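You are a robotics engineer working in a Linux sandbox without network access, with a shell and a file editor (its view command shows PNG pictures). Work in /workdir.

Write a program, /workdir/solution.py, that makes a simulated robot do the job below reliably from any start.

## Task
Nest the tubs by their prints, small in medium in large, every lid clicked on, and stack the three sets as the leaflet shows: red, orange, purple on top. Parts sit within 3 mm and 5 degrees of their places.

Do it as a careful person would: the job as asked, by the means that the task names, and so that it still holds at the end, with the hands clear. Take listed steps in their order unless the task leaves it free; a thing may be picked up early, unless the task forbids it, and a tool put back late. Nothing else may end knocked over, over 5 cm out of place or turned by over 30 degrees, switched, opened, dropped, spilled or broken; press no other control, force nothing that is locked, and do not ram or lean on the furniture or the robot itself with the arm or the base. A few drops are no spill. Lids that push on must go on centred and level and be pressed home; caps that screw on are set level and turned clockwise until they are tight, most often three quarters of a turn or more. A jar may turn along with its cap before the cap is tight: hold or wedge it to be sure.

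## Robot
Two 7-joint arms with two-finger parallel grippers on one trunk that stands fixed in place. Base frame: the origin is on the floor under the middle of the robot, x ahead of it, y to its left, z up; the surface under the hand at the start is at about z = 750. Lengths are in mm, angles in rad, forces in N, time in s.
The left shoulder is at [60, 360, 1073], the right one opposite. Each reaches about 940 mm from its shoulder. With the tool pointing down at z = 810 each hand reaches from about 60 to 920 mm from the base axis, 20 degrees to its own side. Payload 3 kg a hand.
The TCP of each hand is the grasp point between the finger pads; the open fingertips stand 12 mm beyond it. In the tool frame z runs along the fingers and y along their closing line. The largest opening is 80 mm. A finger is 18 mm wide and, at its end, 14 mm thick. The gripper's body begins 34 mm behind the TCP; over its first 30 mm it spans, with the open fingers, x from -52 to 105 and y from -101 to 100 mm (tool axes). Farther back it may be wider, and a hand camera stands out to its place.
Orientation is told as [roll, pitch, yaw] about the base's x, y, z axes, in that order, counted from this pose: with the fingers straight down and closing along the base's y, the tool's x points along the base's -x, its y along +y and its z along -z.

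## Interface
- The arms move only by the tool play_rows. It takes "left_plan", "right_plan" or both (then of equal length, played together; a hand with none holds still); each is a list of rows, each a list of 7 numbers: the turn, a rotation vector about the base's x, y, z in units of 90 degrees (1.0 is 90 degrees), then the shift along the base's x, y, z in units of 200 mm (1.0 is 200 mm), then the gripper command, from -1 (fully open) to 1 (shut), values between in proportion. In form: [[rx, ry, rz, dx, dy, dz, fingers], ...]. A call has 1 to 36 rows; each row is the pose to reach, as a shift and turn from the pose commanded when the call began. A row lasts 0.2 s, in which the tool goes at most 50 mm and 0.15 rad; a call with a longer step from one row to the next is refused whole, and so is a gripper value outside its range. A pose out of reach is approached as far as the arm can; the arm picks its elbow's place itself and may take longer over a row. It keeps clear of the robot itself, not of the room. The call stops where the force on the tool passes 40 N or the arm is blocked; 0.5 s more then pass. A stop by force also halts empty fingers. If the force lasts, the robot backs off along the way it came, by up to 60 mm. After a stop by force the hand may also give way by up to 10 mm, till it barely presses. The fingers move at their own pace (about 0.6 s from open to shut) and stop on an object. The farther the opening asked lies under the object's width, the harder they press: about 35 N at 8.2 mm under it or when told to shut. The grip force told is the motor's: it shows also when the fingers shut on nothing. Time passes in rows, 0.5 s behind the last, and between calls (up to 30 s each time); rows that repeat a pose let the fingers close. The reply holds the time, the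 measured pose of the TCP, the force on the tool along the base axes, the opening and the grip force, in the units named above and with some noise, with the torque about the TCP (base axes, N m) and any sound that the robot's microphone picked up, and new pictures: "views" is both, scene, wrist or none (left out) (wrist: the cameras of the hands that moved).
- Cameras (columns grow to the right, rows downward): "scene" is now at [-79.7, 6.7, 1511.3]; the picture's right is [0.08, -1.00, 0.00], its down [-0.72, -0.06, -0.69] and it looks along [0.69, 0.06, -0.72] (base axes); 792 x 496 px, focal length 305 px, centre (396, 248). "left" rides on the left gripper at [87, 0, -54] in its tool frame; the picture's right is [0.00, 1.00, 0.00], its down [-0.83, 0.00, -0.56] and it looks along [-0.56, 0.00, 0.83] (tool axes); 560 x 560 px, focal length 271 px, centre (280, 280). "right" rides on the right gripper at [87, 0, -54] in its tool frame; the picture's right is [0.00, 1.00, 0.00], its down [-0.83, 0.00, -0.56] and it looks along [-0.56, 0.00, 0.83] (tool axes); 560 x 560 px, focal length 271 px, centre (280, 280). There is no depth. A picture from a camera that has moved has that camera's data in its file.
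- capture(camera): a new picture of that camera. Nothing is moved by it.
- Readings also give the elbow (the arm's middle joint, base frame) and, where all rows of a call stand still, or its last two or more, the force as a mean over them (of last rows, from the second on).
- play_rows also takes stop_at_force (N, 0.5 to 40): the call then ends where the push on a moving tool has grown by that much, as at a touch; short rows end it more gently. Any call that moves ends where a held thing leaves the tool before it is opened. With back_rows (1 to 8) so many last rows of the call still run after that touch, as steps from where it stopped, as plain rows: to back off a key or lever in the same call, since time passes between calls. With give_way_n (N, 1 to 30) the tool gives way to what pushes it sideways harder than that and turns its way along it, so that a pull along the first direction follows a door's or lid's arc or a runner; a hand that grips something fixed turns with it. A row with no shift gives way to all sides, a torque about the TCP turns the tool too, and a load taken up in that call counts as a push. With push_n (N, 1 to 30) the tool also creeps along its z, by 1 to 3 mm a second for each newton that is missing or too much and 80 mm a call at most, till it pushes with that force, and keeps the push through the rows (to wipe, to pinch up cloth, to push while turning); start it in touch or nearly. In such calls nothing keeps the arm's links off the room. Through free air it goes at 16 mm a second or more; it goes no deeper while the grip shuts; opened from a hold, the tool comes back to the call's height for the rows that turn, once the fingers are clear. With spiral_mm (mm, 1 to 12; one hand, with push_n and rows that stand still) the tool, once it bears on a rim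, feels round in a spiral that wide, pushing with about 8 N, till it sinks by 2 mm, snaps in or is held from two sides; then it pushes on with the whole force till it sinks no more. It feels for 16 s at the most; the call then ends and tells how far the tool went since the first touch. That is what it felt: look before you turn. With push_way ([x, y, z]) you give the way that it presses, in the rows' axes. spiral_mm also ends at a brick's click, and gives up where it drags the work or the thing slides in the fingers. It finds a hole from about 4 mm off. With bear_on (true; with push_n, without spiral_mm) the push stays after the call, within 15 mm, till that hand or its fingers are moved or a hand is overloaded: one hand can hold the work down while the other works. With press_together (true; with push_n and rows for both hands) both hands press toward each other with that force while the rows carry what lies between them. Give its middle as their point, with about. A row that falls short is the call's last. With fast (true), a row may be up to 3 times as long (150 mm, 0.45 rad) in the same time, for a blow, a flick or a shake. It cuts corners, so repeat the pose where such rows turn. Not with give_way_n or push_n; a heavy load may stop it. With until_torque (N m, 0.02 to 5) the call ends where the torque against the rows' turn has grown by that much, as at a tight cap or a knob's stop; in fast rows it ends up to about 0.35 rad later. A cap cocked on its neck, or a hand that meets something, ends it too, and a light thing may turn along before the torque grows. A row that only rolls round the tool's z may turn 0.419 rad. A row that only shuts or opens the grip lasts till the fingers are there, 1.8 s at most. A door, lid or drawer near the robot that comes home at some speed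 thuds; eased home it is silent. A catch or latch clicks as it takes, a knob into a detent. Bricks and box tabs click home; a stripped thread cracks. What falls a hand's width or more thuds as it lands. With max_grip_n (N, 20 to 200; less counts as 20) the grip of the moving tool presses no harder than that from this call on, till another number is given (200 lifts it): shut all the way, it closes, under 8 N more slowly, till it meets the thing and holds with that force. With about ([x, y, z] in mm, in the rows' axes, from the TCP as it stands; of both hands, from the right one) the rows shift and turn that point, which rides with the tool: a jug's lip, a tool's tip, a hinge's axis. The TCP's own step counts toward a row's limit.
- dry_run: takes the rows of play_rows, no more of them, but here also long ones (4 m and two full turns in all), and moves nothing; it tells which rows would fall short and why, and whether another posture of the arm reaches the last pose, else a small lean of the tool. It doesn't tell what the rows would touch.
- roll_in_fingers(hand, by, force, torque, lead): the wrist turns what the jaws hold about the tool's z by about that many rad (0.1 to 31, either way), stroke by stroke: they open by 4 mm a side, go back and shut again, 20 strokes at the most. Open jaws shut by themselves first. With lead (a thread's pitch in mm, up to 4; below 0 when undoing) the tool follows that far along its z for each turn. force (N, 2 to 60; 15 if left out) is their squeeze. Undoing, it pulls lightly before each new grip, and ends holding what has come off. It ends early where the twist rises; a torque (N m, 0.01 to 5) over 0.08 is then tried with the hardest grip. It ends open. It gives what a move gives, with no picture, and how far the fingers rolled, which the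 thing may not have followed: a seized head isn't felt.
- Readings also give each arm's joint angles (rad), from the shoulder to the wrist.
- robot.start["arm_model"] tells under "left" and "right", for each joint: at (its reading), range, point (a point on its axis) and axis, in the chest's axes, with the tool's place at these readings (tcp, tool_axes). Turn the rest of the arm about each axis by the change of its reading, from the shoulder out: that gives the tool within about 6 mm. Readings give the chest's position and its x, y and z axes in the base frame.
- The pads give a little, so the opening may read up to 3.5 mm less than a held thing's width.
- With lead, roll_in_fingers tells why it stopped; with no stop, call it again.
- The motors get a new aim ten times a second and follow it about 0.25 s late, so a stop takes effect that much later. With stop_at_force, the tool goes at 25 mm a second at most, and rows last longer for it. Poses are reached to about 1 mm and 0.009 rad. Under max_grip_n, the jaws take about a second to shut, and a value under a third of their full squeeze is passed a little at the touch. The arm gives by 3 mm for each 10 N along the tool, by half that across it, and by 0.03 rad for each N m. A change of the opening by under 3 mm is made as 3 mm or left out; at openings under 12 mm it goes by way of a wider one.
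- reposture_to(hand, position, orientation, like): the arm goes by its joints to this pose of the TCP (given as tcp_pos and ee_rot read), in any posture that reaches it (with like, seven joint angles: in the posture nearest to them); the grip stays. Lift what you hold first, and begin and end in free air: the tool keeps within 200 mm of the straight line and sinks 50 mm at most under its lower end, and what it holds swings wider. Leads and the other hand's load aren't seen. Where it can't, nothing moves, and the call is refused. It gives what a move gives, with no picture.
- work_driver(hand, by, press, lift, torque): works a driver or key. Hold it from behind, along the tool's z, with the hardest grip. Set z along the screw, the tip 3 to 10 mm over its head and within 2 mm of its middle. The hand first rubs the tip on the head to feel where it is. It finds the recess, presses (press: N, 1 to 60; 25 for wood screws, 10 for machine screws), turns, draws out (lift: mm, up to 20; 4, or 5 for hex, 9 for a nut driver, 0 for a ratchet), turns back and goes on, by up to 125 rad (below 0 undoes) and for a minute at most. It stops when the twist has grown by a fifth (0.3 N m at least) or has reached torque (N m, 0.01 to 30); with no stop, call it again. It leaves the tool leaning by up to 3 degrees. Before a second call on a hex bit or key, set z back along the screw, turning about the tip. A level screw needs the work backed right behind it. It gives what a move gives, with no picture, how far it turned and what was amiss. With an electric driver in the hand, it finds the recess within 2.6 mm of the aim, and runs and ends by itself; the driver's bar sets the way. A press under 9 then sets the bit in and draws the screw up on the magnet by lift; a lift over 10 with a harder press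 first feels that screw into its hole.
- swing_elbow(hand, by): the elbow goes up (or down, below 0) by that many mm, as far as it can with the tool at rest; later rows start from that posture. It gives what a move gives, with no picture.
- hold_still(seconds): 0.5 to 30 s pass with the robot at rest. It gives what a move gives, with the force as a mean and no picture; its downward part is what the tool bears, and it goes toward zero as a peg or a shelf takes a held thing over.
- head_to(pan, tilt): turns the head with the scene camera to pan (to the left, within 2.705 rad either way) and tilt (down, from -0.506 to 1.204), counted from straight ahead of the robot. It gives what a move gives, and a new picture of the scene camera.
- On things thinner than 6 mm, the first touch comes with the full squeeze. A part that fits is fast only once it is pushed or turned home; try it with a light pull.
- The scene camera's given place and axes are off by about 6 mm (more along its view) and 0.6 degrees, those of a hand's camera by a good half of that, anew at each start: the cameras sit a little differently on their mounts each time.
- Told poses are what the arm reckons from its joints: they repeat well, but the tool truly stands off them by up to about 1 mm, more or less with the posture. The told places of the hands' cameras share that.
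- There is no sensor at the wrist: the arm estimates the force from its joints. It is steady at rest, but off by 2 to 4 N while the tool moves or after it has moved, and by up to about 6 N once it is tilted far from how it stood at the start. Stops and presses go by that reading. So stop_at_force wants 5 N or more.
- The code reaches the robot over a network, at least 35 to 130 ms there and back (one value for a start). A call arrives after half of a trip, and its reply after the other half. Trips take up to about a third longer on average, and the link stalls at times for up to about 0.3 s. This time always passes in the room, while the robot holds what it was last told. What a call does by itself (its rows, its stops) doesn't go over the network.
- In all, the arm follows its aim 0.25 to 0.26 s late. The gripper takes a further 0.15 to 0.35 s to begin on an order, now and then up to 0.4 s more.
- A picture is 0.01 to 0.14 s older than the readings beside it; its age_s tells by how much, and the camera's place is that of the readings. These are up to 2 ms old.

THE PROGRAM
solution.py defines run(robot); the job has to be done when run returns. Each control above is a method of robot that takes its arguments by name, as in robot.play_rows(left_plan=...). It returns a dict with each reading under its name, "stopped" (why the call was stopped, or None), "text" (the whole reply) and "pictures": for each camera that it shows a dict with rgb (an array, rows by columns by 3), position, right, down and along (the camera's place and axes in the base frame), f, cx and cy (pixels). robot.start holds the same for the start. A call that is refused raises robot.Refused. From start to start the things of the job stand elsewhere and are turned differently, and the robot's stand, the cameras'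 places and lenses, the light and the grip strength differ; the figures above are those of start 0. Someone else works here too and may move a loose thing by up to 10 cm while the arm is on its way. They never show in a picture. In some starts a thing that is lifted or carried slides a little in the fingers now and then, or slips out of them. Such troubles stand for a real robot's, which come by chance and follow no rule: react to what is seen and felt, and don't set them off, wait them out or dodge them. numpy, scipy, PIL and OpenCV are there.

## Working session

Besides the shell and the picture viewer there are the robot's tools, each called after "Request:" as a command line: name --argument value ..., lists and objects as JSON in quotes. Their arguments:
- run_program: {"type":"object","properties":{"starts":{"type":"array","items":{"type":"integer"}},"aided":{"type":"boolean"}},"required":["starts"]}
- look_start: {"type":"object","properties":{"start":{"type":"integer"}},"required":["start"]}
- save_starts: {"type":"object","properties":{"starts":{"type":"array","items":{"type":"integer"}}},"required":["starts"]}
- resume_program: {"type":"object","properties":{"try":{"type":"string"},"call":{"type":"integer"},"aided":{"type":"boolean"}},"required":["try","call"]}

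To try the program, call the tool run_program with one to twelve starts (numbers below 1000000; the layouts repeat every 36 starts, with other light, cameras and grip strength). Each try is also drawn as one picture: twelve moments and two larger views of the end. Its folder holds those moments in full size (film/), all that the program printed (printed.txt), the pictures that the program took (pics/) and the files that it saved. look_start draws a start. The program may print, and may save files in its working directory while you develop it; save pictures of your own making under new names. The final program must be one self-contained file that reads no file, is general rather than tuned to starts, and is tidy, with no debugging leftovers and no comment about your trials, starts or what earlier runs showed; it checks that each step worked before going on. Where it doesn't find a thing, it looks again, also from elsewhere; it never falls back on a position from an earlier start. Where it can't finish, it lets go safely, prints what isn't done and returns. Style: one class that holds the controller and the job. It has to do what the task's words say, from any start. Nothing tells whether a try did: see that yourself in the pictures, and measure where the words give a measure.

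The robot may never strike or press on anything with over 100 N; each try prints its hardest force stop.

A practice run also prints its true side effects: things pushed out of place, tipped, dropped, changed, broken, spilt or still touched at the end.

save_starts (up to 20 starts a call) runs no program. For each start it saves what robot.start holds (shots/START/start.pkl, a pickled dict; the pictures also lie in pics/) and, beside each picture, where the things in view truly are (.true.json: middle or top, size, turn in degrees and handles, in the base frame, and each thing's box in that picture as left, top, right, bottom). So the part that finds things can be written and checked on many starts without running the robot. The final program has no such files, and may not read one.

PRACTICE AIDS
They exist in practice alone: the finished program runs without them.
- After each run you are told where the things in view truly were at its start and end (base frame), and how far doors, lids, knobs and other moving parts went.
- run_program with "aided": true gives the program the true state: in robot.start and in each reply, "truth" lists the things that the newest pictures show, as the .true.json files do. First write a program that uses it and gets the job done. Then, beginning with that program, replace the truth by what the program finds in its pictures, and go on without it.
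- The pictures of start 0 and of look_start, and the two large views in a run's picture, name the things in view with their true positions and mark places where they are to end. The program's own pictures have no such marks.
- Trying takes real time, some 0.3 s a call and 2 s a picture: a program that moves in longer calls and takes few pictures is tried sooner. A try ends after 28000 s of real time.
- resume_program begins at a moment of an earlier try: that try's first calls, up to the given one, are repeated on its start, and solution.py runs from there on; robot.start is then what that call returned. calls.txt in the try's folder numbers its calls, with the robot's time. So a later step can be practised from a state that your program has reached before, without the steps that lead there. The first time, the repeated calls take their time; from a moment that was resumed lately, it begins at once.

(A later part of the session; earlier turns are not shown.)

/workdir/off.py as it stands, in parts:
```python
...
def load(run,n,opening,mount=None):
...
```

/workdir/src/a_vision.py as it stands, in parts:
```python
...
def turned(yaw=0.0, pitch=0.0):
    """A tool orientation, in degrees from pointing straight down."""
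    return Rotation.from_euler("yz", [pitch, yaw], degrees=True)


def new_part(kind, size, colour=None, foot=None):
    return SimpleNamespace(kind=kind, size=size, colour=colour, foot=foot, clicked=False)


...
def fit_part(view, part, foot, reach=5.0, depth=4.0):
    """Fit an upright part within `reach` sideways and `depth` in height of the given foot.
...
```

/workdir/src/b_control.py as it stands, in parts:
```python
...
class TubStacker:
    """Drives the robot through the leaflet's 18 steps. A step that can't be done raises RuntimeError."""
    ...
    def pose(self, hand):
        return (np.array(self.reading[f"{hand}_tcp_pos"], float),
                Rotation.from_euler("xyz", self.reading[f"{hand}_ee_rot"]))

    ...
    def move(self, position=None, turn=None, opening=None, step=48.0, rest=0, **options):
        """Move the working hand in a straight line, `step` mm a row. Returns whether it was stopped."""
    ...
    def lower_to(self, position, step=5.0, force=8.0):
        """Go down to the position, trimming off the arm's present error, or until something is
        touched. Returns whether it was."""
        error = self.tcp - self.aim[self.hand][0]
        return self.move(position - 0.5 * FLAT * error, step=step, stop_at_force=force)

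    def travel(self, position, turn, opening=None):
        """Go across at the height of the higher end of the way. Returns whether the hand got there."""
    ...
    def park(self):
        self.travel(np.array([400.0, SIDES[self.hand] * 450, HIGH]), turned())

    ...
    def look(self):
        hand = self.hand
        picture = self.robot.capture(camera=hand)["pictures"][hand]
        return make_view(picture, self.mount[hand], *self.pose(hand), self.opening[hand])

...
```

View /workdir/pics/a.png

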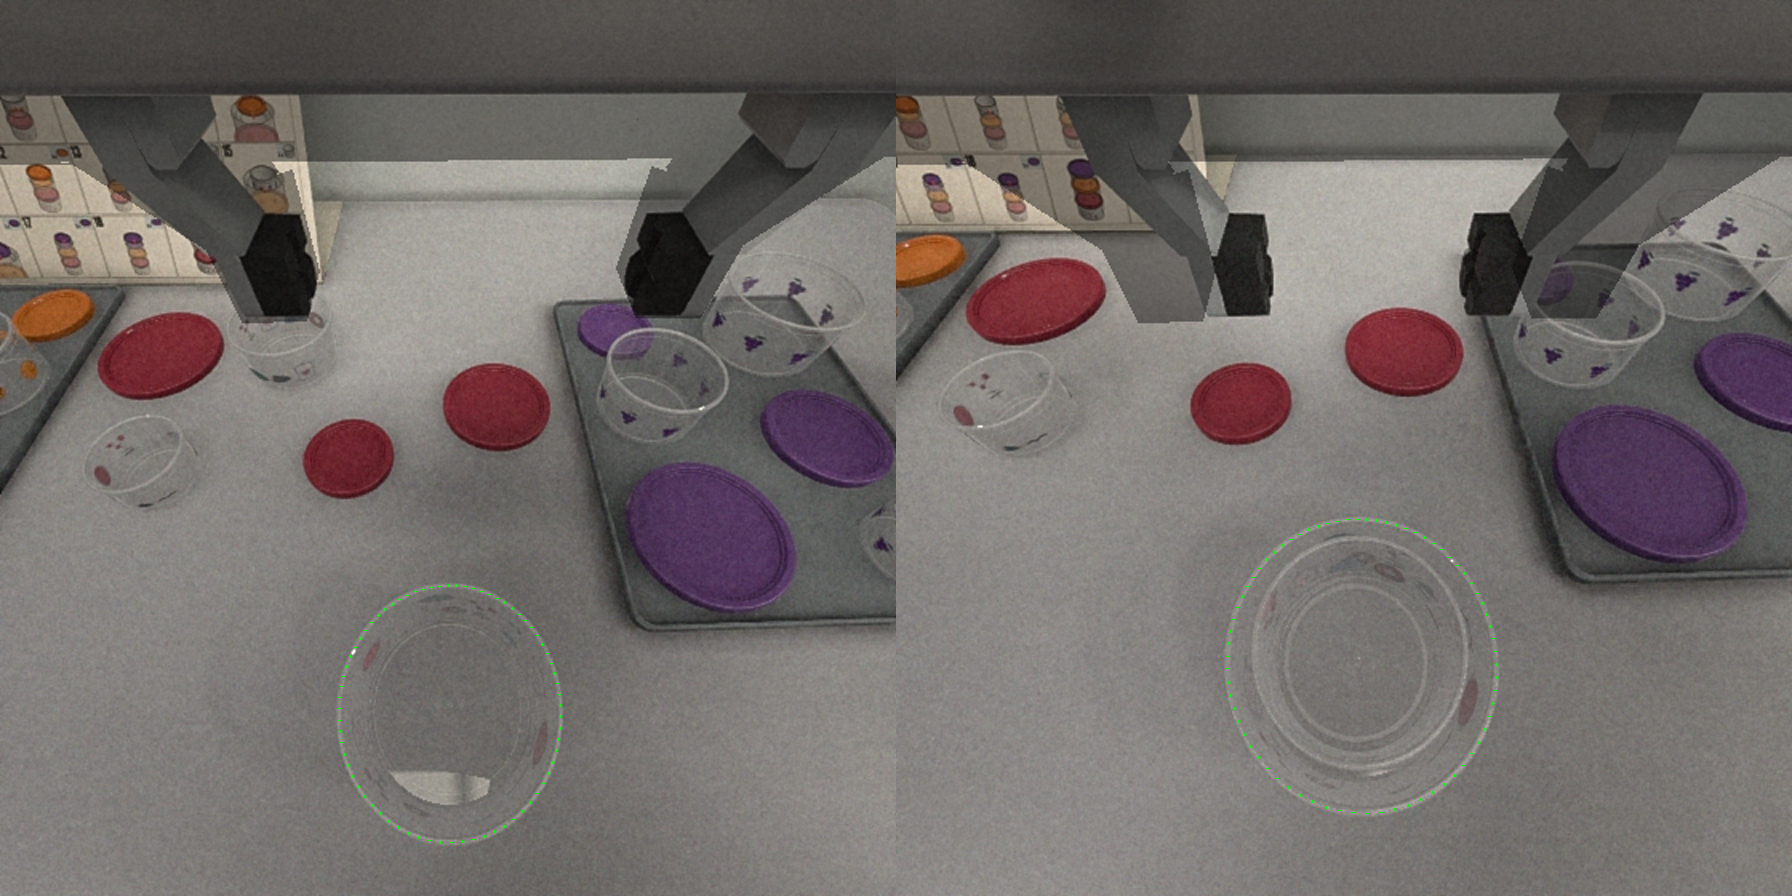

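```bash
cd /workdir && cat > t7.py <<'EOF'
exec(open('off.py').read())
run='runs/014_start13'
P=[(new_part('tub','large','red'),[410,81,750.]),(new_part('lid','small','red'),[598,167,750.]),(new_part('lid','medium','red'),[657,37,750.])]
for n in list(range(5,9))+list(range(12,23))+[33,37,39,40,48,49,51]:
    v=load(run,n,80,np.zeros(6))
    out=[]
    for p,f in P:
        f,s=fit_part(v,p,np.array(f),reach=14,depth=14); out.append(f"{f} {s:.2f}" if s>.6 else '-')
    print(n,v.position,*out,sep=' | ')
EOF
python3 t7.py; sed -n 1,60p runs/014_start13/printed.txt | cut -c1-300
```

```text
5 | [ 402.8  320.6 1084.2] | - | [605.65 159.73 743.35] 1.00 | [665.42  25.45 743.66] 1.00
6 | [ 403.1   71.  1083.6] | - | [605.09 163.4  742.52] 1.00 | [664.81  28.99 742.52] 0.97
7 | [ 633.3   71.  1083.7] | - | [602.22 161.75 746.97] 1.00 | [661.14  28.93 745.88] 1.00
8 | [ 633.9  321.3 1083.9] | - | [603.29 161.32 745.7 ] 1.00 | [663.    26.34 742.43] 0.90
12 | [ 331.9   81.5 1084.9] | [414.72  72.77 748.46] 0.92 | [606.27 162.04 742.58] 1.00 | [666.3   26.98 743.06] 1.00
13 | [ 336.9   73.5 1084.8] | [415.    72.45 748.38] 0.96 | [606.65 161.81 742.28] 1.00 | [666.29  26.7  743.03] 0.97
14 | [ 397.2   73.3 1074.5] | [415.08  72.58 748.84] 1.00 | [605.08 161.59 744.21] 1.00 | [664.6  27.1 744.8] 1.00
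15 | [ 382.   100.3 1003.7] | [409.86  71.12 748.63] 0.94 | [598.59 159.91 746.21] 1.00 | [659.34  25.93 744.73] 0.92
16 | [407.  114.  958.2] | [405.03  73.07 748.26] 0.93 | - | [653.01  28.31 746.11] 1.00
17 | [372.4  73.8 958.8] | [415.57  73.27 749.16] 1.00 | [605.1  161.82 746.63] 0.95 | [664.54  27.74 746.87] 1.00
18 | [327.5  73.1 983.5] | [415.    73.01 748.58] 0.94 | [605.75 161.98 744.89] 0.92 | [665.53  27.3  745.12] 1.00
19 | [331.4  73.8 999.8] | [414.34  74.37 746.34] 0.93 | [605.23 163.98 742.16] 0.76 | -
20 | [383.6  73.5 950.9] | [416.09  72.03 751.6 ] 0.95 | [605.64 160.23 748.78] 1.00 | [665.1   26.   749.48] 1.00
21 | [ 381.8   46.6 1003.7] | [418.22  77.57 749.21] 1.00 | [608.42 166.48 745.89] 1.00 | [666.84  32.14 747.86] 1.00
22 | [406.2  32.7 958.7] | [417.07  82.55 749.6 ] 1.00 | [605.96 170.37 749.13] 1.00 | -
33 | [634.9 232.2 973.5] | - | [601.89 160.94 743.08] 1.00 | [661.21  26.72 740.3 ] 0.86
37 | [ 402.9   85.1 1107.1] | [414.15  73.59 745.07] 1.00 | [603.22 162.48 740.73] 0.82 | -
39 | [ 379.6   81.  1012.4] | [414.39  73.71 744.3 ] 1.00 | [604.3  162.89 739.71] 1.00 | [664.36  28.31 738.91] 1.00
40 | [ 377.2   80.5 1012.1] | [414.33  73.6  744.45] 1.00 | [604.31 162.67 739.78] 1.00 | [664.31  27.96 738.99] 1.00
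48 | [ 377.    80.9 1012.2] | [414.06  74.03 744.47] 1.00 | [604.05 163.23 739.71] 1.00 | [664.12  28.62 738.9 ] 0.96
49 | [515.1 162.2 926.9] | - | [601.69 161.5  742.61] 1.00 | [660.93  27.8  741.17] 1.00
51 | [ 517.9  167.1 1084. ] | - | [601.62 161.35 741.65] 1.00 | [661.58  26.91 739.04] 0.97
Stopped: can't pick up the small red lid. Not in place: small red lid, medium red lid, large red lid, large orange tub, medium orange tub, small orange tub, small orange lid, medium orange lid, large orange lid, large purple tub, medium purple tub, small purple tub, small purple lid, medium purple l
calls 211 time 258.1 cpu 22
```

```bash
cd /workdir && ls runs; for r in runs/011* runs/012* runs/013*; do echo == $r; grep -E "fit |mount|misses" $r/log.txt | cut -c1-190 | awk 'NR<=44'; done
```

```text
002_start1
004_start0
005_start0
006_start0
007_start0
008_start0
010_start13
010_start19
010_start22
010_start30
011_start0
012_start0
012_start13
014_start13
== runs/011_start0
     fit large red tub from [852.21 -18.35 752.5 ] -> [858.11 -16.08 745.75] 0.93 ('TRUE', [855.0, -15.0], [750.0, 818.0], 0)
     fit large red tub from [396.52  -7.93 752.5 ] -> [399.16  -8.92 745.19] 0.99 ('TRUE', [397.0, -8.0], [750.0, 818.0], 0)
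     fit large red tub from [396.52  -7.93 752.5 ] -> [398.92  -8.17 745.18] 1.0 ('TRUE', [397.0, -8.0], [750.0, 818.0], 0)
     fit large red tub from [396.52  -7.93 752.5 ] -> [397.7   -7.79 745.13] 0.82 ('TRUE', [397.0, -8.0], [750.0, 818.0], 0)
     fit large red tub from [396.52  -7.93 752.5 ] -> [398.44  -8.11 744.67] 1.0 ('TRUE', [397.0, -8.0], [750.0, 818.0], 0)
     fit large red tub from [396.52  -7.93 752.5 ] -> [397.73  -7.38 746.13] 0.47 ('TRUE', [397.0, -8.0], [750.0, 818.0], 0)
     fit large red tub from [396.52  -7.93 752.5 ] -> [396.23  -8.27 745.96] 0.94 ('TRUE', [397.0, -8.0], [750.0, 818.0], 0)
     fit large red tub from [396.52  -7.93 752.5 ] -> [399.9   -7.25 745.49] 0.74 ('TRUE', [397.0, -8.0], [750.0, 818.0], 0)
     fit large red tub from [396.52  -7.93 752.5 ] -> [397.35  -7.81 745.47] 1.0 ('TRUE', [397.0, -8.0], [750.0, 818.0], 0)
     fit large red tub from [396.52  -7.93 752.5 ] -> [396.43  -8.75 745.26] 0.88 ('TRUE', [397.0, -8.0], [750.0, 818.0], 0)
   mount right [-0.00539089898015753, -0.006883908338807032, 0.0026331187703091297, -2.239275938501832, 3.9716534355686646, -4.533279013198984]
     fit large red tub from [392.28  -8.42 752.5 ] -> [396.6   -1.06 759.36] 1.0 ('TRUE', [397.0, -8.0], [750.0, 818.0], 0)
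     fit large red tub from [392.28  -8.42 752.5 ] -> [392.26  -3.52 759.43] 0.99 ('TRUE', [397.0, -8.0], [750.0, 818.0], 0)
     fit large red tub from [392.28  -8.42 752.5 ] -> [390.08  -7.65 759.45] 0.94 ('TRUE', [397.0, -8.0], [750.0, 818.0], 0)
     fit large red tub from [392.28  -8.42 752.5 ] -> [390.48  -8.31 758.87] 1.0 ('TRUE', [397.0, -8.0], [750.0, 818.0], 0)
     fit large red tub from [392.28  -8.42 752.5 ] -> [390.47  -6.9  760.73] 0.48 ('TRUE', [397.0, -8.0], [750.0, 818.0], 0)
     fit large red tub from [392.28  -8.42 752.5 ] -> [393.9   -6.99 761.28] 0.92 ('TRUE', [397.0, -8.0], [750.0, 818.0], 0)
     fit large red tub from [392.28  -8.42 752.5 ] -> [387.86  -8.19 756.32] 0.86 ('TRUE', [397.0, -8.0], [750.0, 818.0], 0)
     fit large red tub from [392.28  -8.42 752.5 ] -> [391.76 -12.52 759.46] 0.93 ('TRUE', [397.0, -8.0], [750.0, 818.0], 0)
     fit large red tub from [392.28  -8.42 752.5 ] -> [395.75 -15.02 759.36] 0.89 ('TRUE', [397.0, -8.0], [750.0, 818.0], 0)
   mount left [-0.0019940164823379755, 0.0018518905563951193, -0.008076163322127286, -0.5620560666449639, 1.3215305061900846, 11.164413534110626]
     fit large red tub from [392.28  -8.42 750.  ] -> [397.2   -8.3  750.82] 1.0 ('TRUE', [397.0, -8.0], [750.0, 818.0], 0)
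     fit medium red tub from [690.37 130.22 752.5 ] -> [695.66 132.3  750.03] 1.0 ('TRUE', [696.0, 132.0], [750.0, 806.0], 0)
     fit medium red tub from [695.68 132.3  750.  ] -> [696.7  132.13 750.38] 0.97 ('TRUE', [696.0, 132.0], [750.0, 806.0], 0)
     fit medium red tub from [696. 132. 775.] -> [696.84 131.56 775.51] 0.49 ('TRUE', [696.0, 132.0], [775.0, 831.0], 0)
     fit medium red tub from [695.18 132.   752.5 ] -> [695.91 131.92 750.44] 1.0 ('TRUE', [696.0, 132.0], [750.0, 806.0], 0)
     fit medium red tub from [696.13 131.93 750.  ] -> [696.95 132.02 750.14] 0.97 ('TRUE', [696.0, 132.0], [750.0, 806.0], 0)
     fit medium red tub from [695.7 132.  775. ] -> [696.91 131.53 775.16] 0.51 ('TRUE', [696.0, 132.0], [775.0, 831.0], 0)
     fit medium red tub from [695.01 131.61 752.5 ] -> [695.71 131.92 750.51] 1.0 ('TRUE', [696.0, 132.0], [750.0, 806.0], 0)
     fit medium red tub from [695.97 131.92 750.  ] -> [696.6  132.12 750.16] 0.97 ('TRUE', [696.0, 132.0], [750.0, 806.0], 0)
     fit medium red tub from [695.7 131.7 775.4] -> [696.61 131.28 775.27] 0.58 ('TRUE', [696.0, 132.0], [775.0, 831.0], 0)
     fit large red tub from [397.33  -8.3  750.  ] -> [396.95  -8.53 750.67] 1.0 ('TRUE', [397.0, -8.0], [750.0, 818.0], 0)
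     fit medium red tub from [397.2  -8.5 833. ] -> [401.86  -9.13 827.09] 0.65 ('TRUE', [397.0, -8.0], [833.0, 889.0], 0)
     fit medium red tub from [396.95  -8.53 753.  ] -> [392.36  -7.96 753.06] 1.0 ('TRUE', [392.0, -8.0], [753.0, 809.0], 0)
     fit large red tub from [396.95  -8.53 750.  ] -> [397.84  -7.92 750.47] 1.0 ('TRUE', [397.0, -8.0], [750.0, 818.0], 0)
     fit small red tub from [551.82 219.93 752.5 ] -> [555.78 219.24 750.1 ] 1.0 ('TRUE', [556.0, 219.0], [750.0, 794.0], 0)
     fit small red tub from [555.83 219.23 750.  ] -> [556.33 219.36 750.28] 0.83 ('TRUE', [556.0, 219.0], [750.0, 794.0], 0)
     fit small red tub from [555.5 219.4 774.6] -> [552.14 220.39 778.6 ] 0.0 ('TRUE', [555.0, 219.0], [775.0, 819.0], 0)
     fit small red tub from [554.8 218.2 752.5] -> [555.75 218.49 750.06] 1.0 ('TRUE', [556.0, 219.0], [750.0, 794.0], 0)
     fit small red tub from [555.77 218.49 750.  ] -> [556.35 218.56 750.13] 0.83 ('TRUE', [556.0, 219.0], [750.0, 794.0], 0)
     fit small red tub from [555.4 218.8 774.5] -> [555.68 218.8  776.5 ] 0.0 ('TRUE', [555.0, 219.0], [775.0, 819.0], 0)
     fit small red tub from [554.93 217.74 752.5 ] -> [555.79 218.22 750.27] 1.0 ('TRUE', [556.0, 218.0], [750.0, 794.0], 0)
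     fit small red tub from [555.93 218.22 750.  ] -> [556.68 218.3  750.22] 0.81 ('TRUE', [556.0, 218.0], [750.0, 794.0], 0)
     fit small red tub from [555.6 219.  775.3] -> [555.9 219.  777.3] 0.0 ('TRUE', [555.0, 219.0], [775.0, 819.0], 0)
== runs/012_start0
     fit large red tub from [852.16 -18.42 752.5 ] -> [857.95 -15.9  745.77] 0.96 ('TRUE', [855.0, -15.0], [750.0, 818.0], 0)
     fit large red tub from [396.89  -8.19 752.5 ] -> [399.87  -9.   745.49] 1.0 ('TRUE', [398.0, -8.0], [750.0, 818.0], 0)
     fit large red tub from [396.89  -8.19 752.5 ] -> [399.34  -8.36 745.41] 1.0 ('TRUE', [398.0, -8.0], [750.0, 818.0], 0)
     fit large red tub from [396.89  -8.19 752.5 ] -> [398.55  -7.74 745.38] 0.94 ('TRUE', [398.0, -8.0], [750.0, 818.0], 0)
     fit large red tub from [396.89  -8.19 752.5 ] -> [398.78  -7.3  744.66] 1.0 ('TRUE', [398.0, -8.0], [750.0, 818.0], 0)
     fit large red tub from [396.89  -8.19 752.5 ] -> [398.61  -7.88 745.49] 0.62 ('TRUE', [398.0, -8.0], [750.0, 818.0], 0)
     fit large red tub from [396.89  -8.19 752.5 ] -> [397.12  -8.52 746.09] 0.92 ('TRUE', [398.0, -8.0], [750.0, 818.0], 0)
     fit large red tub from [396.89  -8.19 752.5 ] -> [400.86  -6.92 745.31] 0.74 ('TRUE', [398.0, -8.0], [750.0, 818.0], 0)
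     fit large red tub from [396.89  -8.19 752.5 ] -> [397.67  -7.97 745.3 ] 1.0 ('TRUE', [398.0, -8.0], [750.0, 818.0], 0)
     fit large red tub from [396.89  -8.19 752.5 ] -> [396.84  -8.57 745.49] 0.9 ('TRUE', [398.0, -8.0], [750.0, 818.0], 0)
   mount right [-0.0021833955828659325, -0.006441548064458402, 0.007885947830303443, -2.030353001512728, 3.150010546326839, -4.484138307105661]
     fit large red tub from [392.56  -8.3  752.5 ] -> [397.39  -0.96 759.27] 1.0 ('TRUE', [398.0, -8.0], [750.0, 818.0], 0)
     fit large red tub from [392.56  -8.3  752.5 ] -> [392.75  -3.45 759.61] 1.0 ('TRUE', [398.0, -8.0], [750.0, 818.0], 0)
     fit large red tub from [392.56  -8.3  752.5 ] -> [390.77  -7.75 759.63] 0.97 ('TRUE', [398.0, -8.0], [750.0, 818.0], 0)
     fit large red tub from [392.56  -8.3  752.5 ] -> [390.82  -8.31 758.81] 1.0 ('TRUE', [398.0, -8.0], [750.0, 818.0], 0)
     fit large red tub from [392.56  -8.3  752.5 ] -> [390.94  -7.32 759.5 ] 0.58 ('TRUE', [398.0, -8.0], [750.0, 818.0], 0)
     fit large red tub from [392.56  -8.3  752.5 ] -> [394.76  -7.18 761.19] 0.9 ('TRUE', [398.0, -8.0], [750.0, 818.0], 0)
     fit large red tub from [392.56  -8.3  752.5 ] -> [388.31  -8.09 756.08] 0.9 ('TRUE', [398.0, -8.0], [750.0, 818.0], 0)
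     fit large red tub from [392.56  -8.3  752.5 ] -> [392.39 -12.7  759.48] 0.92 ('TRUE', [398.0, -8.0], [750.0, 818.0], 0)
     fit large red tub from [392.56  -8.3  752.5 ] -> [396.35 -15.1  759.44] 0.89 ('TRUE', [398.0, -8.0], [750.0, 818.0], 0)
   mount left [0.0003224978840205154, -0.00023439729272922705, -0.0069320129479866505, -0.820609444487941, 0.639178058596959, 11.7578118379422]
     fit medium red tub from [692.93 128.91 752.5 ] -> [696.05 132.35 750.27] 1.0 ('TRUE', [696.0, 132.0], [750.0, 806.0], 0)
     fit medium red tub from [696.19 132.36 750.  ] -> [695.8  137.27 750.  ] 0.0 ('TRUE', [637.0, 152.0], [750.0, 806.0], 0)
     fit medium red tub from [636.62 151.91 752.5 ] -> [636.81 152.52 750.13] 1.0 ('TRUE', [637.0, 152.0], [750.0, 806.0], 0)
     fit medium red tub from [636.87 152.52 750.  ] -> [637.3  152.15 750.  ] 0.98 ('TRUE', [637.0, 152.0], [750.0, 806.0], 0)
     fit medium red tub from [636.87 152.52 750.  ] -> [635.35 152.39 750.  ] 0.37 ('TRUE', [636.0, 152.0], [775.0, 831.0], 0)
     fit medium red tub from [636.8 152.4 775.3] -> [636.56 152.25 775.3 ] 0.73 ('TRUE', [636.0, 152.0], [775.0, 831.0], 0)
     fit large red tub from [392.56  -8.3  750.  ] -> [397.75  -8.48 749.77] 1.0 ('TRUE', [398.0, -8.0], [750.0, 818.0], 0)
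     fit medium red tub from [398.2  -8.  829.7] -> [397.91  -8.2  829.7 ] 0.39 ('TRUE', [398.0, -8.0], [829.0, 885.0], 0)
     fit large red tub from [397.75  -8.48 750.  ] -> [398.02  -8.21 749.99] 1.0 ('TRUE', [398.0, -8.0], [750.0, 818.0], 0)
     fit medium red tub from [397.87  -8.43 753.  ] -> [396.96  -8.61 752.59] 1.0 ('TRUE', [397.0, -9.0], [753.0, 809.0], 0)
     fit small red tub from [551.8  220.05 752.5 ] -> [555.9  219.37 749.61] 1.0 ('TRUE', [556.0, 219.0], [750.0, 794.0], 0)
     fit small red tub from [555.7  219.38 750.  ] -> [556.21 219.3  750.  ] 1.0 ('TRUE', [556.0, 219.0], [750.0, 794.0], 0)
     fit small red tub from [555.7  219.38 750.  ] -> [560.72 219.04 750.  ] 0.37 ('TRUE', [555.0, 219.0], [775.0, 819.0], 0)
     fit small red tub from [555.1 219.9 774.5] -> [556.19 218.75 774.5 ] 0.37 ('TRUE', [555.0, 219.0], [775.0, 819.0], 0)
     fit large red tub from [398.02  -8.21 750.  ] -> [398.08  -8.09 750.08] 1.0 ('TRUE', [398.0, -8.0], [750.0, 818.0], 0)
     fit small red tub from [397.8  -7.6 829.3] -> [397.39  -7.09 829.3 ] 0.58 ('TRUE', [397.0, -7.0], [829.0, 874.0], 0)
     fit large red tub from [398.08  -8.09 750.  ] -> [398.12  -8.28 750.13] 1.0 ('TRUE', [398.0, -8.0], [750.0, 818.0], 0)
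     fit small red tub from [398.16  -8.59 756.  ] -> [397.85  -8.24 755.76] 0.93 ('TRUE', [398.0, -8.0], [756.0, 800.0], 0)
     fit small red lid from [579.05  42.19 752.5 ] -> [582.04  46.57 748.87] 1.0 ('TRUE', [581.0, 47.0], [750.0, 759.0], 0)
     fit small red lid from [581.46  46.54 750.  ] -> [581.62  46.72 750.  ] 1.0 ('TRUE', [581.0, 47.0], [750.0, 759.0], 0)
     fit small red lid from [581.46  46.54 750.  ] -> [585.46  46.54 750.  ] 0.0 ('TRUE', [581.0, 47.0], [775.0, 784.0], 0)
     fit small red lid from [581.1  47.5 775.3] -> [580.48  46.82 775.3 ] 0.88 ('TRUE', [581.0, 47.0], [775.0, 784.0], 0)
     fit large red tub from [398.14  -8.28 750.  ] -> [398.13  -8.56 749.8 ] 1.0 ('TRUE', [398.0, -8.0], [750.0, 818.0], 0)
== runs/012_start13
     fit large red tub from [892.31  79.32 752.5 ] -> [900.95  82.06 749.72] 0.9 ('TRUE', [893.0, 80.0], [750.0, 818.0], 0)
     fit large red tub from [443.18  62.54 752.5 ] -> [434.91  62.33 748.02] 0.94 ('TRUE', [440.0, 69.0], [750.0, 818.0], 0)
     fit large red tub from [443.18  62.54 752.5 ] -> [440.2   60.87 747.39] 0.97 ('TRUE', [440.0, 69.0], [750.0, 818.0], 0)
     fit large red tub from [443.18  62.54 752.5 ] -> [445.63  62.85 747.89] 1.0 ('TRUE', [440.0, 69.0], [750.0, 818.0], 0)
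     fit large red tub from [443.18  62.54 752.5 ] -> [445.35  62.61 747.21] 1.0 ('TRUE', [440.0, 69.0], [750.0, 818.0], 0)
     fit large red tub from [443.18  62.54 752.5 ] -> [445.45  62.82 747.27] 0.92 ('TRUE', [440.0, 69.0], [750.0, 818.0], 0)
     fit large red tub from [443.18  62.54 752.5 ] -> [444.23  63.78 745.21] 0.94 ('TRUE', [440.0, 69.0], [750.0, 818.0], 0)
     fit large red tub from [443.18  62.54 752.5 ] -> [446.47  61.88 750.04] 0.95 ('TRUE', [440.0, 69.0], [750.0, 818.0], 0)
     fit large red tub from [443.18  62.54 752.5 ] -> [448.08  67.63 747.18] 1.0 ('TRUE', [440.0, 69.0], [750.0, 818.0], 0)
     fit large red tub from [443.18  62.54 752.5 ] -> [447.12  73.18 747.26] 0.99 ('TRUE', [440.0, 69.0], [750.0, 818.0], 0)
   mount left [0.0036479158584845944, 0.008169792953594879, -0.007540717589208331, 7.046071824001904, -3.1764734737344993, -6.012824384128723]
     fit large red tub from [439.49  72.97 752.5 ] -> [445.72  68.64 747.54] 0.75 ('TRUE', [440.0, 69.0], [750.0, 818.0], 0)
     fit large red tub from [439.49  72.97 752.5 ] -> [442.82  72.05 750.29] 0.96 ('TRUE', [440.0, 69.0], [750.0, 818.0], 0)
     fit large red tub from [439.49  72.97 752.5 ] -> [440.12  73.7  750.41] 1.0 ('TRUE', [440.0, 69.0], [750.0, 818.0], 0)
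     fit large red tub from [439.49  72.97 752.5 ] -> [440.36  73.28 749.83] 1.0 ('TRUE', [440.0, 69.0], [750.0, 818.0], 0)
     fit large red tub from [439.49  72.97 752.5 ] -> [440.34  73.05 750.24] 0.89 ('TRUE', [440.0, 69.0], [750.0, 818.0], 0)
     fit large red tub from [439.49  72.97 752.5 ] -> [440.41  72.96 749.74] 0.93 ('TRUE', [440.0, 69.0], [750.0, 818.0], 0)
     fit large red tub from [439.49  72.97 752.5 ] -> [440.31  73.41 750.56] 0.88 ('TRUE', [440.0, 69.0], [750.0, 818.0], 0)
     fit large red tub from [439.49  72.97 752.5 ] -> [437.61  72.27 749.94] 1.0 ('TRUE', [440.0, 69.0], [750.0, 818.0], 0)
     fit large red tub from [439.49  72.97 752.5 ] -> [435.41  70.49 750.09] 1.0 ('TRUE', [440.0, 69.0], [750.0, 818.0], 0)
   mount right [0.00026053948822713776, -0.004333620374097791, 0.00155693254288554, -4.881106183235166, -0.4377178494679008, -0.32659449851452343]
     fit medium red tub from [722.72 232.05 752.5 ] -> [718.31 237.23 746.21] 0.99 ('TRUE', [720.0, 238.0], [750.0, 806.0], 0)
     fit medium red tub from [718.31 237.23 746.21] -> [718.45 236.97 746.21] 1.0 ('TRUE', [720.0, 238.0], [750.0, 806.0], 0)
     fit medium red tub from [718.31 237.23 746.21] -> [716.5  242.93 746.21] 0.29 ('TRUE', [720.0, 239.0], [775.0, 831.0], 0)
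     fit medium red tub from [718.1 237.3 771.3] -> [719.18 236.98 771.3 ] 0.51 ('TRUE', [720.0, 239.0], [775.0, 831.0], 0)
     fit large red tub from [439.49  72.97 750.  ] -> [438.86  68.8  748.35] 1.0 ('TRUE', [440.0, 69.0], [750.0, 818.0], 0)
     fit medium red tub from [437.8  68.3 830.5] -> [438.72  68.14 830.5 ] 0.49 ('TRUE', [439.0, 69.0], [831.0, 889.0], 1)
     fit large red tub from [438.79  68.87 750.  ] -> [438.81  69.06 747.81] 1.0 ('TRUE', [440.0, 69.0], [750.0, 818.0], 0)
     fit medium red tub from [438.31  69.78 753.  ] -> [439.27  68.67 749.98] 0.97 ('TRUE', [440.0, 69.0], [753.0, 809.0], 0)
     fit small red tub from [581.77 320.79 752.5 ] -> [578.28 325.66 746.1 ] 0.99 ('TRUE', [579.0, 327.0], [750.0, 794.0], 0)
     fit small red tub from [578.28 325.66 746.1 ] -> [578.76 326.01 746.1 ] 1.0 ('TRUE', [579.0, 327.0], [750.0, 794.0], 0)
     fit small red tub from [578.28 325.66 746.1 ] -> [574.84 326.47 746.1 ] 0.49 ('TRUE', [579.0, 326.0], [775.0, 819.0], 0)
     fit small red tub from [578.1 325.4 770.8] -> [578.63 326.13 770.8 ] 0.35 ('TRUE', [579.0, 326.0], [775.0, 819.0], 0)
     fit small red tub from [576.24 325.41 752.5 ] -> [577.98 325.52 746.12] 0.97 ('TRUE', [579.0, 327.0], [750.0, 794.0], 0)
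     fit small red tub from [577.98 325.52 746.12] -> [578.54 326.07 746.12] 1.0 ('TRUE', [579.0, 327.0], [750.0, 794.0], 0)
     fit small red tub from [577.98 325.52 746.12] -> [574.57 326.6  746.12] 0.48 ('TRUE', [578.0, 327.0], [775.0, 819.0], 0)
     fit small red tub from [577.2 325.8 770.6] -> [578.2 326.8 770.6] 0.0 ('TRUE', [578.0, 327.0], [775.0, 819.0], 0)
     fit small red tub from [576.72 324.53 752.5 ] -> [578.73 324.94 746.25] 0.99 ('TRUE', [580.0, 326.0], [750.0, 794.0], 0)
     fit small red tub from [578.73 324.94 746.25] -> [579.01 324.94 746.25] 1.0 ('TRUE', [580.0, 326.0], [750.0, 794.0], 0)
     fit small red tub from [578.73 324.94 746.25] -> [577.39 328.18 746.25] 0.42 ('TRUE', [579.0, 326.0], [775.0, 819.0], 0)
     fit small red tub from [578.6 324.6 770.9] -> [579.08 325.38 770.9 ] 0.35 ('TRUE', [579.0, 326.0], [775.0, 819.0], 0)
     fit small red tub from [577.  324.2 752.5] -> [578.69 324.74 746.44] 0.97 ('TRUE', [580.0, 326.0], [750.0, 794.0], 0)
     fit small red tub from [578.69 324.74 746.44] -> [579.16 324.72 746.44] 1.0 ('TRUE', [580.0, 326.0], [750.0, 794.0], 0)
     fit small red tub from [578.69 324.74 746.44] -> [583.7  324.1  746.44] 0.49 ('TRUE', [579.0, 325.0], [775.0, 819.0], 0)
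== runs/013*grep: runs/013*/log.txt: No such file or directory
```

```bash
cd /workdir && sed -n 50,110p runs/014_start13/calls.txt | cut -c1-200
```

```text
50 74.5 s capture
51 75.5 s play_rows
52 75.5 s capture
53 76.8 s play_rows
54 76.8 s capture
55 78.5 s play_rows
56 78.6 s capture
57 80.4 s play_rows
58 80.4 s capture
59 82.1 s play_rows
60 82.1 s capture
61 83.4 s play_rows
62 86.7 s play_rows
63 90.2 s play_rows
64 90.2 s capture
65 92.9 s play_rows
66 92.9 s capture
67 94.6 s play_rows
68 94.6 s capture
69 96.7 s play_rows
70 96.8 s capture
71 99.4 s play_rows
72 99.4 s capture
73 100.5 s play_rows
74 100.5 s capture
75 101.8 s play_rows
76 101.8 s capture
77 103.5 s play_rows
78 103.5 s capture
79 106.1 s play_rows
80 106.1 s capture
81 107.8 s play_rows
82 107.8 s capture
83 109.0 s play_rows
84 112.3 s play_rows
85 114.7 s play_rows
86 116.6 s play_rows
87 116.6 s capture
88 117.6 s play_rows
89 119.2 s play_rows
90 119.5 s capture
91 121.2 s play_rows
92 122.6 s play_rows
93 122.7 s capture
94 123.8 s play_rows
95 123.9 s capture
96 125.4 s play_rows
97 127.3 s play_rows
98 127.4 s capture
99 128.4 s play_rows
100 129.9 s play_rows
101 129.9 s capture
102 133.3 s play_rows
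103 135.6 s play_rows
104 136.9 s play_rows
105 138.1 s play_rows
106 139.2 s play_rows
107 140.2 s play_rows
108 140.2 s capture
109 141.8 s play_rows
110 142.9 s play_rows
```

```bash
cd /workdir && grep -n -A28 "pick small red lid" runs/012_start13/log.txt | cut -c1-220 | head -90; cat runs/012_start13/printed.txt | cut -c1-300
```

```text
medium red tub rest -3.3 clicked False off [ 0.3 -0.4  0. ] seen -3.0
Stopped: can't pick up the small red tub
calls 222 time 279.8
```

```bash
cd /workdir && cat > t8.py <<'EOF'
exec(open('off.py').read())
run='runs/014_start13'
ims=[]
for n in (6,13,51,63):
    v=load(run,n,80)
    ims.append(v.raw[::-1,::-1,::-1])
a=np.vstack([np.hstack(ims[:2]),np.hstack(ims[2:])])
cv2.imwrite('pics/a.png',cv2.resize(a,None,fx=1.4,fy=1.4))
g=[cv2.cvtColor(np.ascontiguousarray(i),cv2.COLOR_BGR2GRAY).astype(np.float32) for i in ims]
for k in (1,2,3):
    for (r0,r1,c0,c1) in ((120,210,130,220),(120,210,360,450)):
        print(k,cv2.phaseCorrelate(g[0][r0:r1,c0:c1],g[k][r0:r1,c0:c1]))
EOF
python3 t8.py
```

```text
1 ((0.2949353069468188, -0.40571485739747004), 0.509388330247667)
1 ((0.13168777720671443, 0.132386906769959), 0.7302633845953294)
2 ((-0.10914820782929979, 0.11669288868164784), 0.5745369856151533)
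2 ((0.0840468035031634, -0.08811391472995211), 0.8660102243776675)
3 ((0.6058850693649234, 0.047347525046454564), 0.5094417595568999)
3 ((-0.5306576237023464, -0.09746444560397549), 0.8893204013212227)
```

View /workdir/pics/a.png

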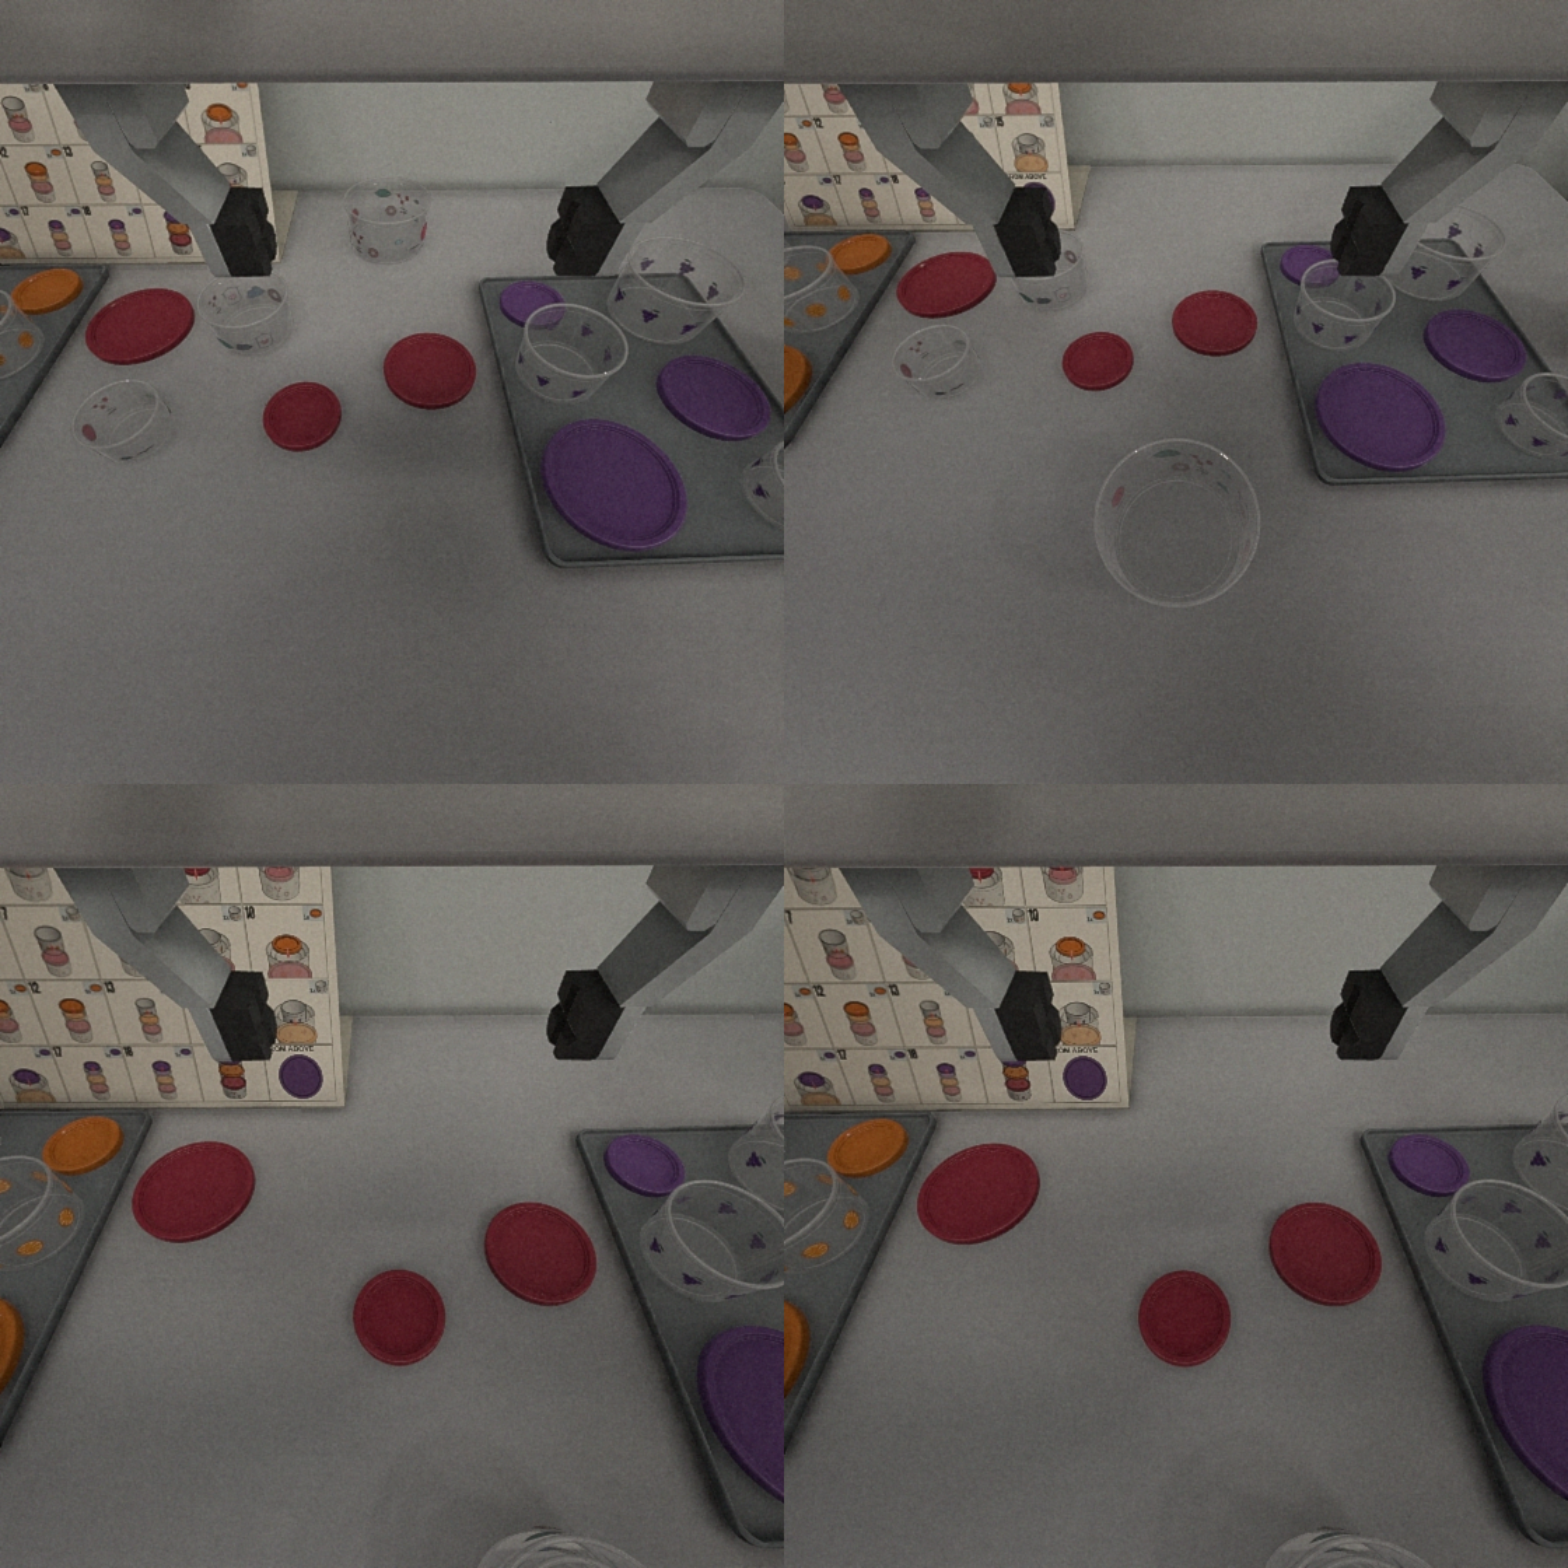

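```bash
cd /workdir && cat > src/x_exp1.py <<'EOF'

def run(robot):
    np.set_printoptions(precision=3, suppress=True, linewidth=200)
    r0 = robot.hold_still(seconds=0.5)
    robot_start = r0
    class R:
        def __getattr__(s, k): return getattr(robot, k)
        start = r0
    j = TubStacker(R())
    tub = new_part("tub", "large", "red")
    def meas(tag):
        f, s = fit_part(j.look(), tub, np.array([412, 77, 748.]), reach=14, depth=14)
        r = j.reading
        print(tag, j.tcp, "fit", f, round(s, 2), "elbow", r["left_elbow"], "joints", r["left_joint angles"], r["chest position"] if "chest position" in r else "")
    def touch():
        j.travel(np.array([400, 230, 800.]), turned())
        j.lower_to(np.array([400, 230, 772.]))
        j.lower_to(np.array([400, 230, 750.]), step=1.4, force=6)
        print("touch", j.tcp, j.reading["left_contact_force"], j.reading["left_elbow"])
        j.move(np.array([400, 230, 958.]))
    V = np.array([465, 81, 958.])
    j.travel(V, turned()); meas("A")
    j.reading = robot.hold_still(seconds=3); meas("A later")
    touch(); j.travel(V, turned()); meas("A after touch")
    j.park(); j.travel(V, turned()); meas("after park")
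    j.travel(np.array([721, 231, 1029.]), turned()); j.move(np.array([721, 231, 918.])); j.travel(V, turned()); meas("after far")
    touch(); j.travel(V, turned()); meas("B after touch")
    for by in (-40, -40, 40, 40, 40):
        try:
            j.reading = robot.swing_elbow(hand="left", by=by); meas(f"swing {by}")
        except robot.Refused as e: print(e)
    j.reading = robot.hold_still(seconds=30); meas("30 s later")
EOF
cat src/a_vision.py src/b_control.py src/x_exp1.py > solution.py
```

```text
(no output)
```

Request:
resume_program --try "014_start13" --call 60

```text
start 13: the program ran to its end; ended at 162 s after 43 calls; force stops 0; side effects: none; picture: runs/015_start13/film.png
truly, at the start (base frame, mm): large printed tub middle [893.0, 80.0, 784.0], turned -147.0 degrees; medium printed tub middle [720.0, 238.0, 778.0], turned -90.0 degrees; small printed tub middle [579.0, 327.0, 772.0], turned -88.0 degrees; large orange print tub middle [766.0, 661.0, 789.0], turned -90.0 degrees; medium orange print tub middle [681.0, 519.0, 783.0], turned -90.0 degrees; small orange print tub middle [535.0, 679.0, 777.0], turned -90.0 degrees; large grape print tub middle [738.0, -243.0, 789.0], turned -89.0 degrees; medium grape print tub middle [649.0, -103.0, 783.0], turned -89.0 degrees; small grape print tub middle [507.0, -267.0, 777.0], turned -89.0 degrees; large lid middle [728.0, 379.0, 755.0], turned -90.0 degrees; medium lid middle [656.0, 34.0, 755.0], turned -90.0 degrees; small lid middle [598.0, 167.0, 755.0], turned -88.0 degrees; large orange lid middle [556.0, 533.0, 760.0], turned -90.0 degrees; medium orange lid middle [642.0, 669.0, 760.0], turned -90.0 degrees; small orange lid middle [784.0, 517.0, 760.0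], turned -90.0 degrees; large purple lid middle [524.0, -120.0, 760.0], turned -89.0 degrees
truly, at the end (base frame, mm): large printed tub middle [411.0, 71.0, 784.0], turned -144.0 degrees; medium printed tub middle [720.0, 238.0, 778.0], turned -90.0 degrees; small printed tub middle [579.0, 327.0, 772.0], turned -88.0 degrees; large orange print tub middle [766.0, 661.0, 789.0], turned -90.0 degrees; medium orange print tub middle [681.0, 519.0, 783.0], turned -90.0 degrees; small orange print tub middle [535.0, 679.0, 777.0], turned -90.0 degrees; large grape print tub middle [738.0, -243.0, 789.0], turned -89.0 degrees; medium grape print tub middle [649.0, -103.0, 783.0], turned -89.0 degrees; small grape print tub middle [507.0, -267.0, 777.0], turned -89.0 degrees; large lid middle [728.0, 379.0, 755.0], turned -90.0 degrees; medium lid middle [656.0, 34.0, 755.0], turned -90.0 degrees; small lid middle [598.0, 167.0, 755.0], turned -88.0 degrees; large orange lid middle [556.0, 533.0, 760.0], turned -90.0 degrees; medium orange lid middle [642.0, 669.0, 760.0], turned -90.0 degrees; small orange lid middle [784.0, 517.0, 760.0], turned -90.0 degrees; large purple lid middle [524.0, -120.0, 760.0], turned -89.0 degrees
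A [465.1  80.8 958.4] fit [415.431  72.882 748.84 ] 1.0 elbow [47.0, 191.0, 1351.9] joints [2.155, 0.487, -1.576, 2.353, 0.637, 0.904, 0.143] [-0.0, -0.0, 1073.0]
A later [465.1  81.  958.3] fit [415.524  72.966 748.856] 1.0 elbow [47.0, 191.0, 1351.9] joints [2.155, 0.489, -1.576, 2.354, 0.639, 0.904, 0.145] [-0.0, 0.1, 1073.0]
touch [399.5 230.4 782.1] [-1.7, 0.6, -0.9] [146.0, 194.9, 1340.9]
A after touch [465.4  80.1 958.3] fit [415.139  70.532 748.676] 1.0 elbow [52.0, 198.1, 1356.1] joints [2.152, 0.459, -1.567, 2.353, 0.599, 0.892, 0.176] [-0.0, 0.3, 1073.0]
after park [465.4  79.9 958.1] fit [415.18   70.291 749.462] 1.0 elbow [29.0, 161.0, 1330.0] joints [2.147, 0.621, -1.585, 2.337, 0.773, 0.977, 0.063] [-0.0, 0.1, 1073.0]
after far [465.2  80.4 957.8] fit [415.094  70.374 749.288] 1.0 elbow [38.1, 176.9, 1341.9] joints [2.154, 0.553, -1.58, 2.349, 0.705, 0.932, 0.11] [0.2, 0.2, 1073.0]
touch [400.4 229.9 764.2] [-1.1, 1.1, -1.3] [149.0, 166.9, 1320.9]
B after touch [464.3  80.5 957.8] fit [416.196  63.32  749.098] 1.0 elbow [42.8, 184.8, 1348.2] joints [2.152, 0.515, -1.574, 2.349, 0.665, 0.922, 0.129] [-0.1, 0.3, 1073.0]
swing -40 [465.3  80.6 958.2] fit [415.916  63.015 749.633] 1.0 elbow [17.9, 140.9, 1312.0] joints [2.138, 0.721, -1.599, 2.327, 0.867, 1.047, -0.007] [-0.1, -0.1, 1073.0]
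swing -40 [465.   80.1 957.8] fit [415.861  62.528 750.066] 1.0 elbow [2.0, 110.0, 1274.9] joints [2.124, 0.892, -1.625, 2.311, 1.005, 1.168, -0.089] [-0.1, -0.1, 1073.0]
swing 40 [465.2  80.7 957.3] fit [415.911  62.674 749.636] 0.99 elbow [18.0, 139.0, 1310.0] joints [2.136, 0.731, -1.597, 2.327, 0.876, 1.051, -0.012] [0.1, 0.3, 1073.0]
swing 40 [465.1  80.9 957.3] fit [415.895  63.182 748.944] 1.0 elbow [42.9, 184.0, 1347.1] joints [2.15, 0.52, -1.574, 2.351, 0.675, 0.918, 0.12] [0.1, 0.3, 1073.0]
swing 40 [465.7  81.1 957.6] fit [415.699  63.719 747.418] 1.0 elbow [98.1, 269.2, 1384.0] joints [2.162, 0.171, -1.56, 2.382, 0.244, 0.778, 0.426] [0.2, 0.5, 1073.0]
30 s later [465.5  80.5 957.8] fit [415.85   64.031 747.331] 1.0 elbow [98.1, 267.9, 1384.1] joints [2.162, 0.171, -1.56, 2.382, 0.246, 0.778, 0.424] [-0.0, 0.1, 1073.0]
```

```bash
cd /workdir && cat > src/x_exp1.py <<'EOF'

def run(robot):
    np.set_printoptions(precision=3, suppress=True, linewidth=200)
    r0 = robot.hold_still(seconds=0.5)
    class R:
        def __getattr__(s, k): return getattr(robot, k)
        start = r0
    j = TubStacker(R())
    j.opening["left"] = 43
    tub = new_part("tub", "large", "red")
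    def meas(tag):
        f, s = fit_part(j.look(), tub, np.array([412, 77, 748.]), reach=14, depth=14)
        r = j.reading
        print(tag, j.tcp, "fit", f, round(s, 2), "elbow", r["left_elbow"], "joints", r["left_joint angles"])
    def touch():
        j.travel(np.array([400, 320, 800.]), turned())
        j.lower_to(np.array([400, 320, 772.]))
        j.lower_to(np.array([400, 320, 750.]), step=1.4, force=6)
        print("touch", j.tcp, j.reading["left_contact_force"], j.reading["left_elbow"], j.reading["left_joint angles"], j.reading["stopped"])
        j.move(np.array([400, 320, 958.]))
    V = np.array([465, 81, 958.])
    j.travel(V, turned()); meas("A")
    touch(); j.travel(V, turned()); meas("A after touch")
    for tag, like in (("normal", [0.1, -0.03, 0.04, 2.2, 0, 0.95, 0.15]), ("flipped", [2.155, 0.487, -1.576, 2.353, 0.637, 0.904, 0.143])):
        j.move(np.array([465, 200, 1030.]))
        t = j.reading["time"]
        j.reading = robot.reposture_to(hand="left", position=[465, 200, 1030.], orientation=[0, 0, 0], like=like)
        print(j.reading["text"][:300], j.reading["time"] - t, j.reading["left_joint angles"])
        j.aim["left"] = j.pose("left")
        j.travel(V, turned()); meas(tag)
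        touch(); j.travel(V, turned()); meas(tag + " after touch")
EOF
cat src/a_vision.py src/b_control.py src/x_exp1.py > solution.py
```

```text
(no output)
```

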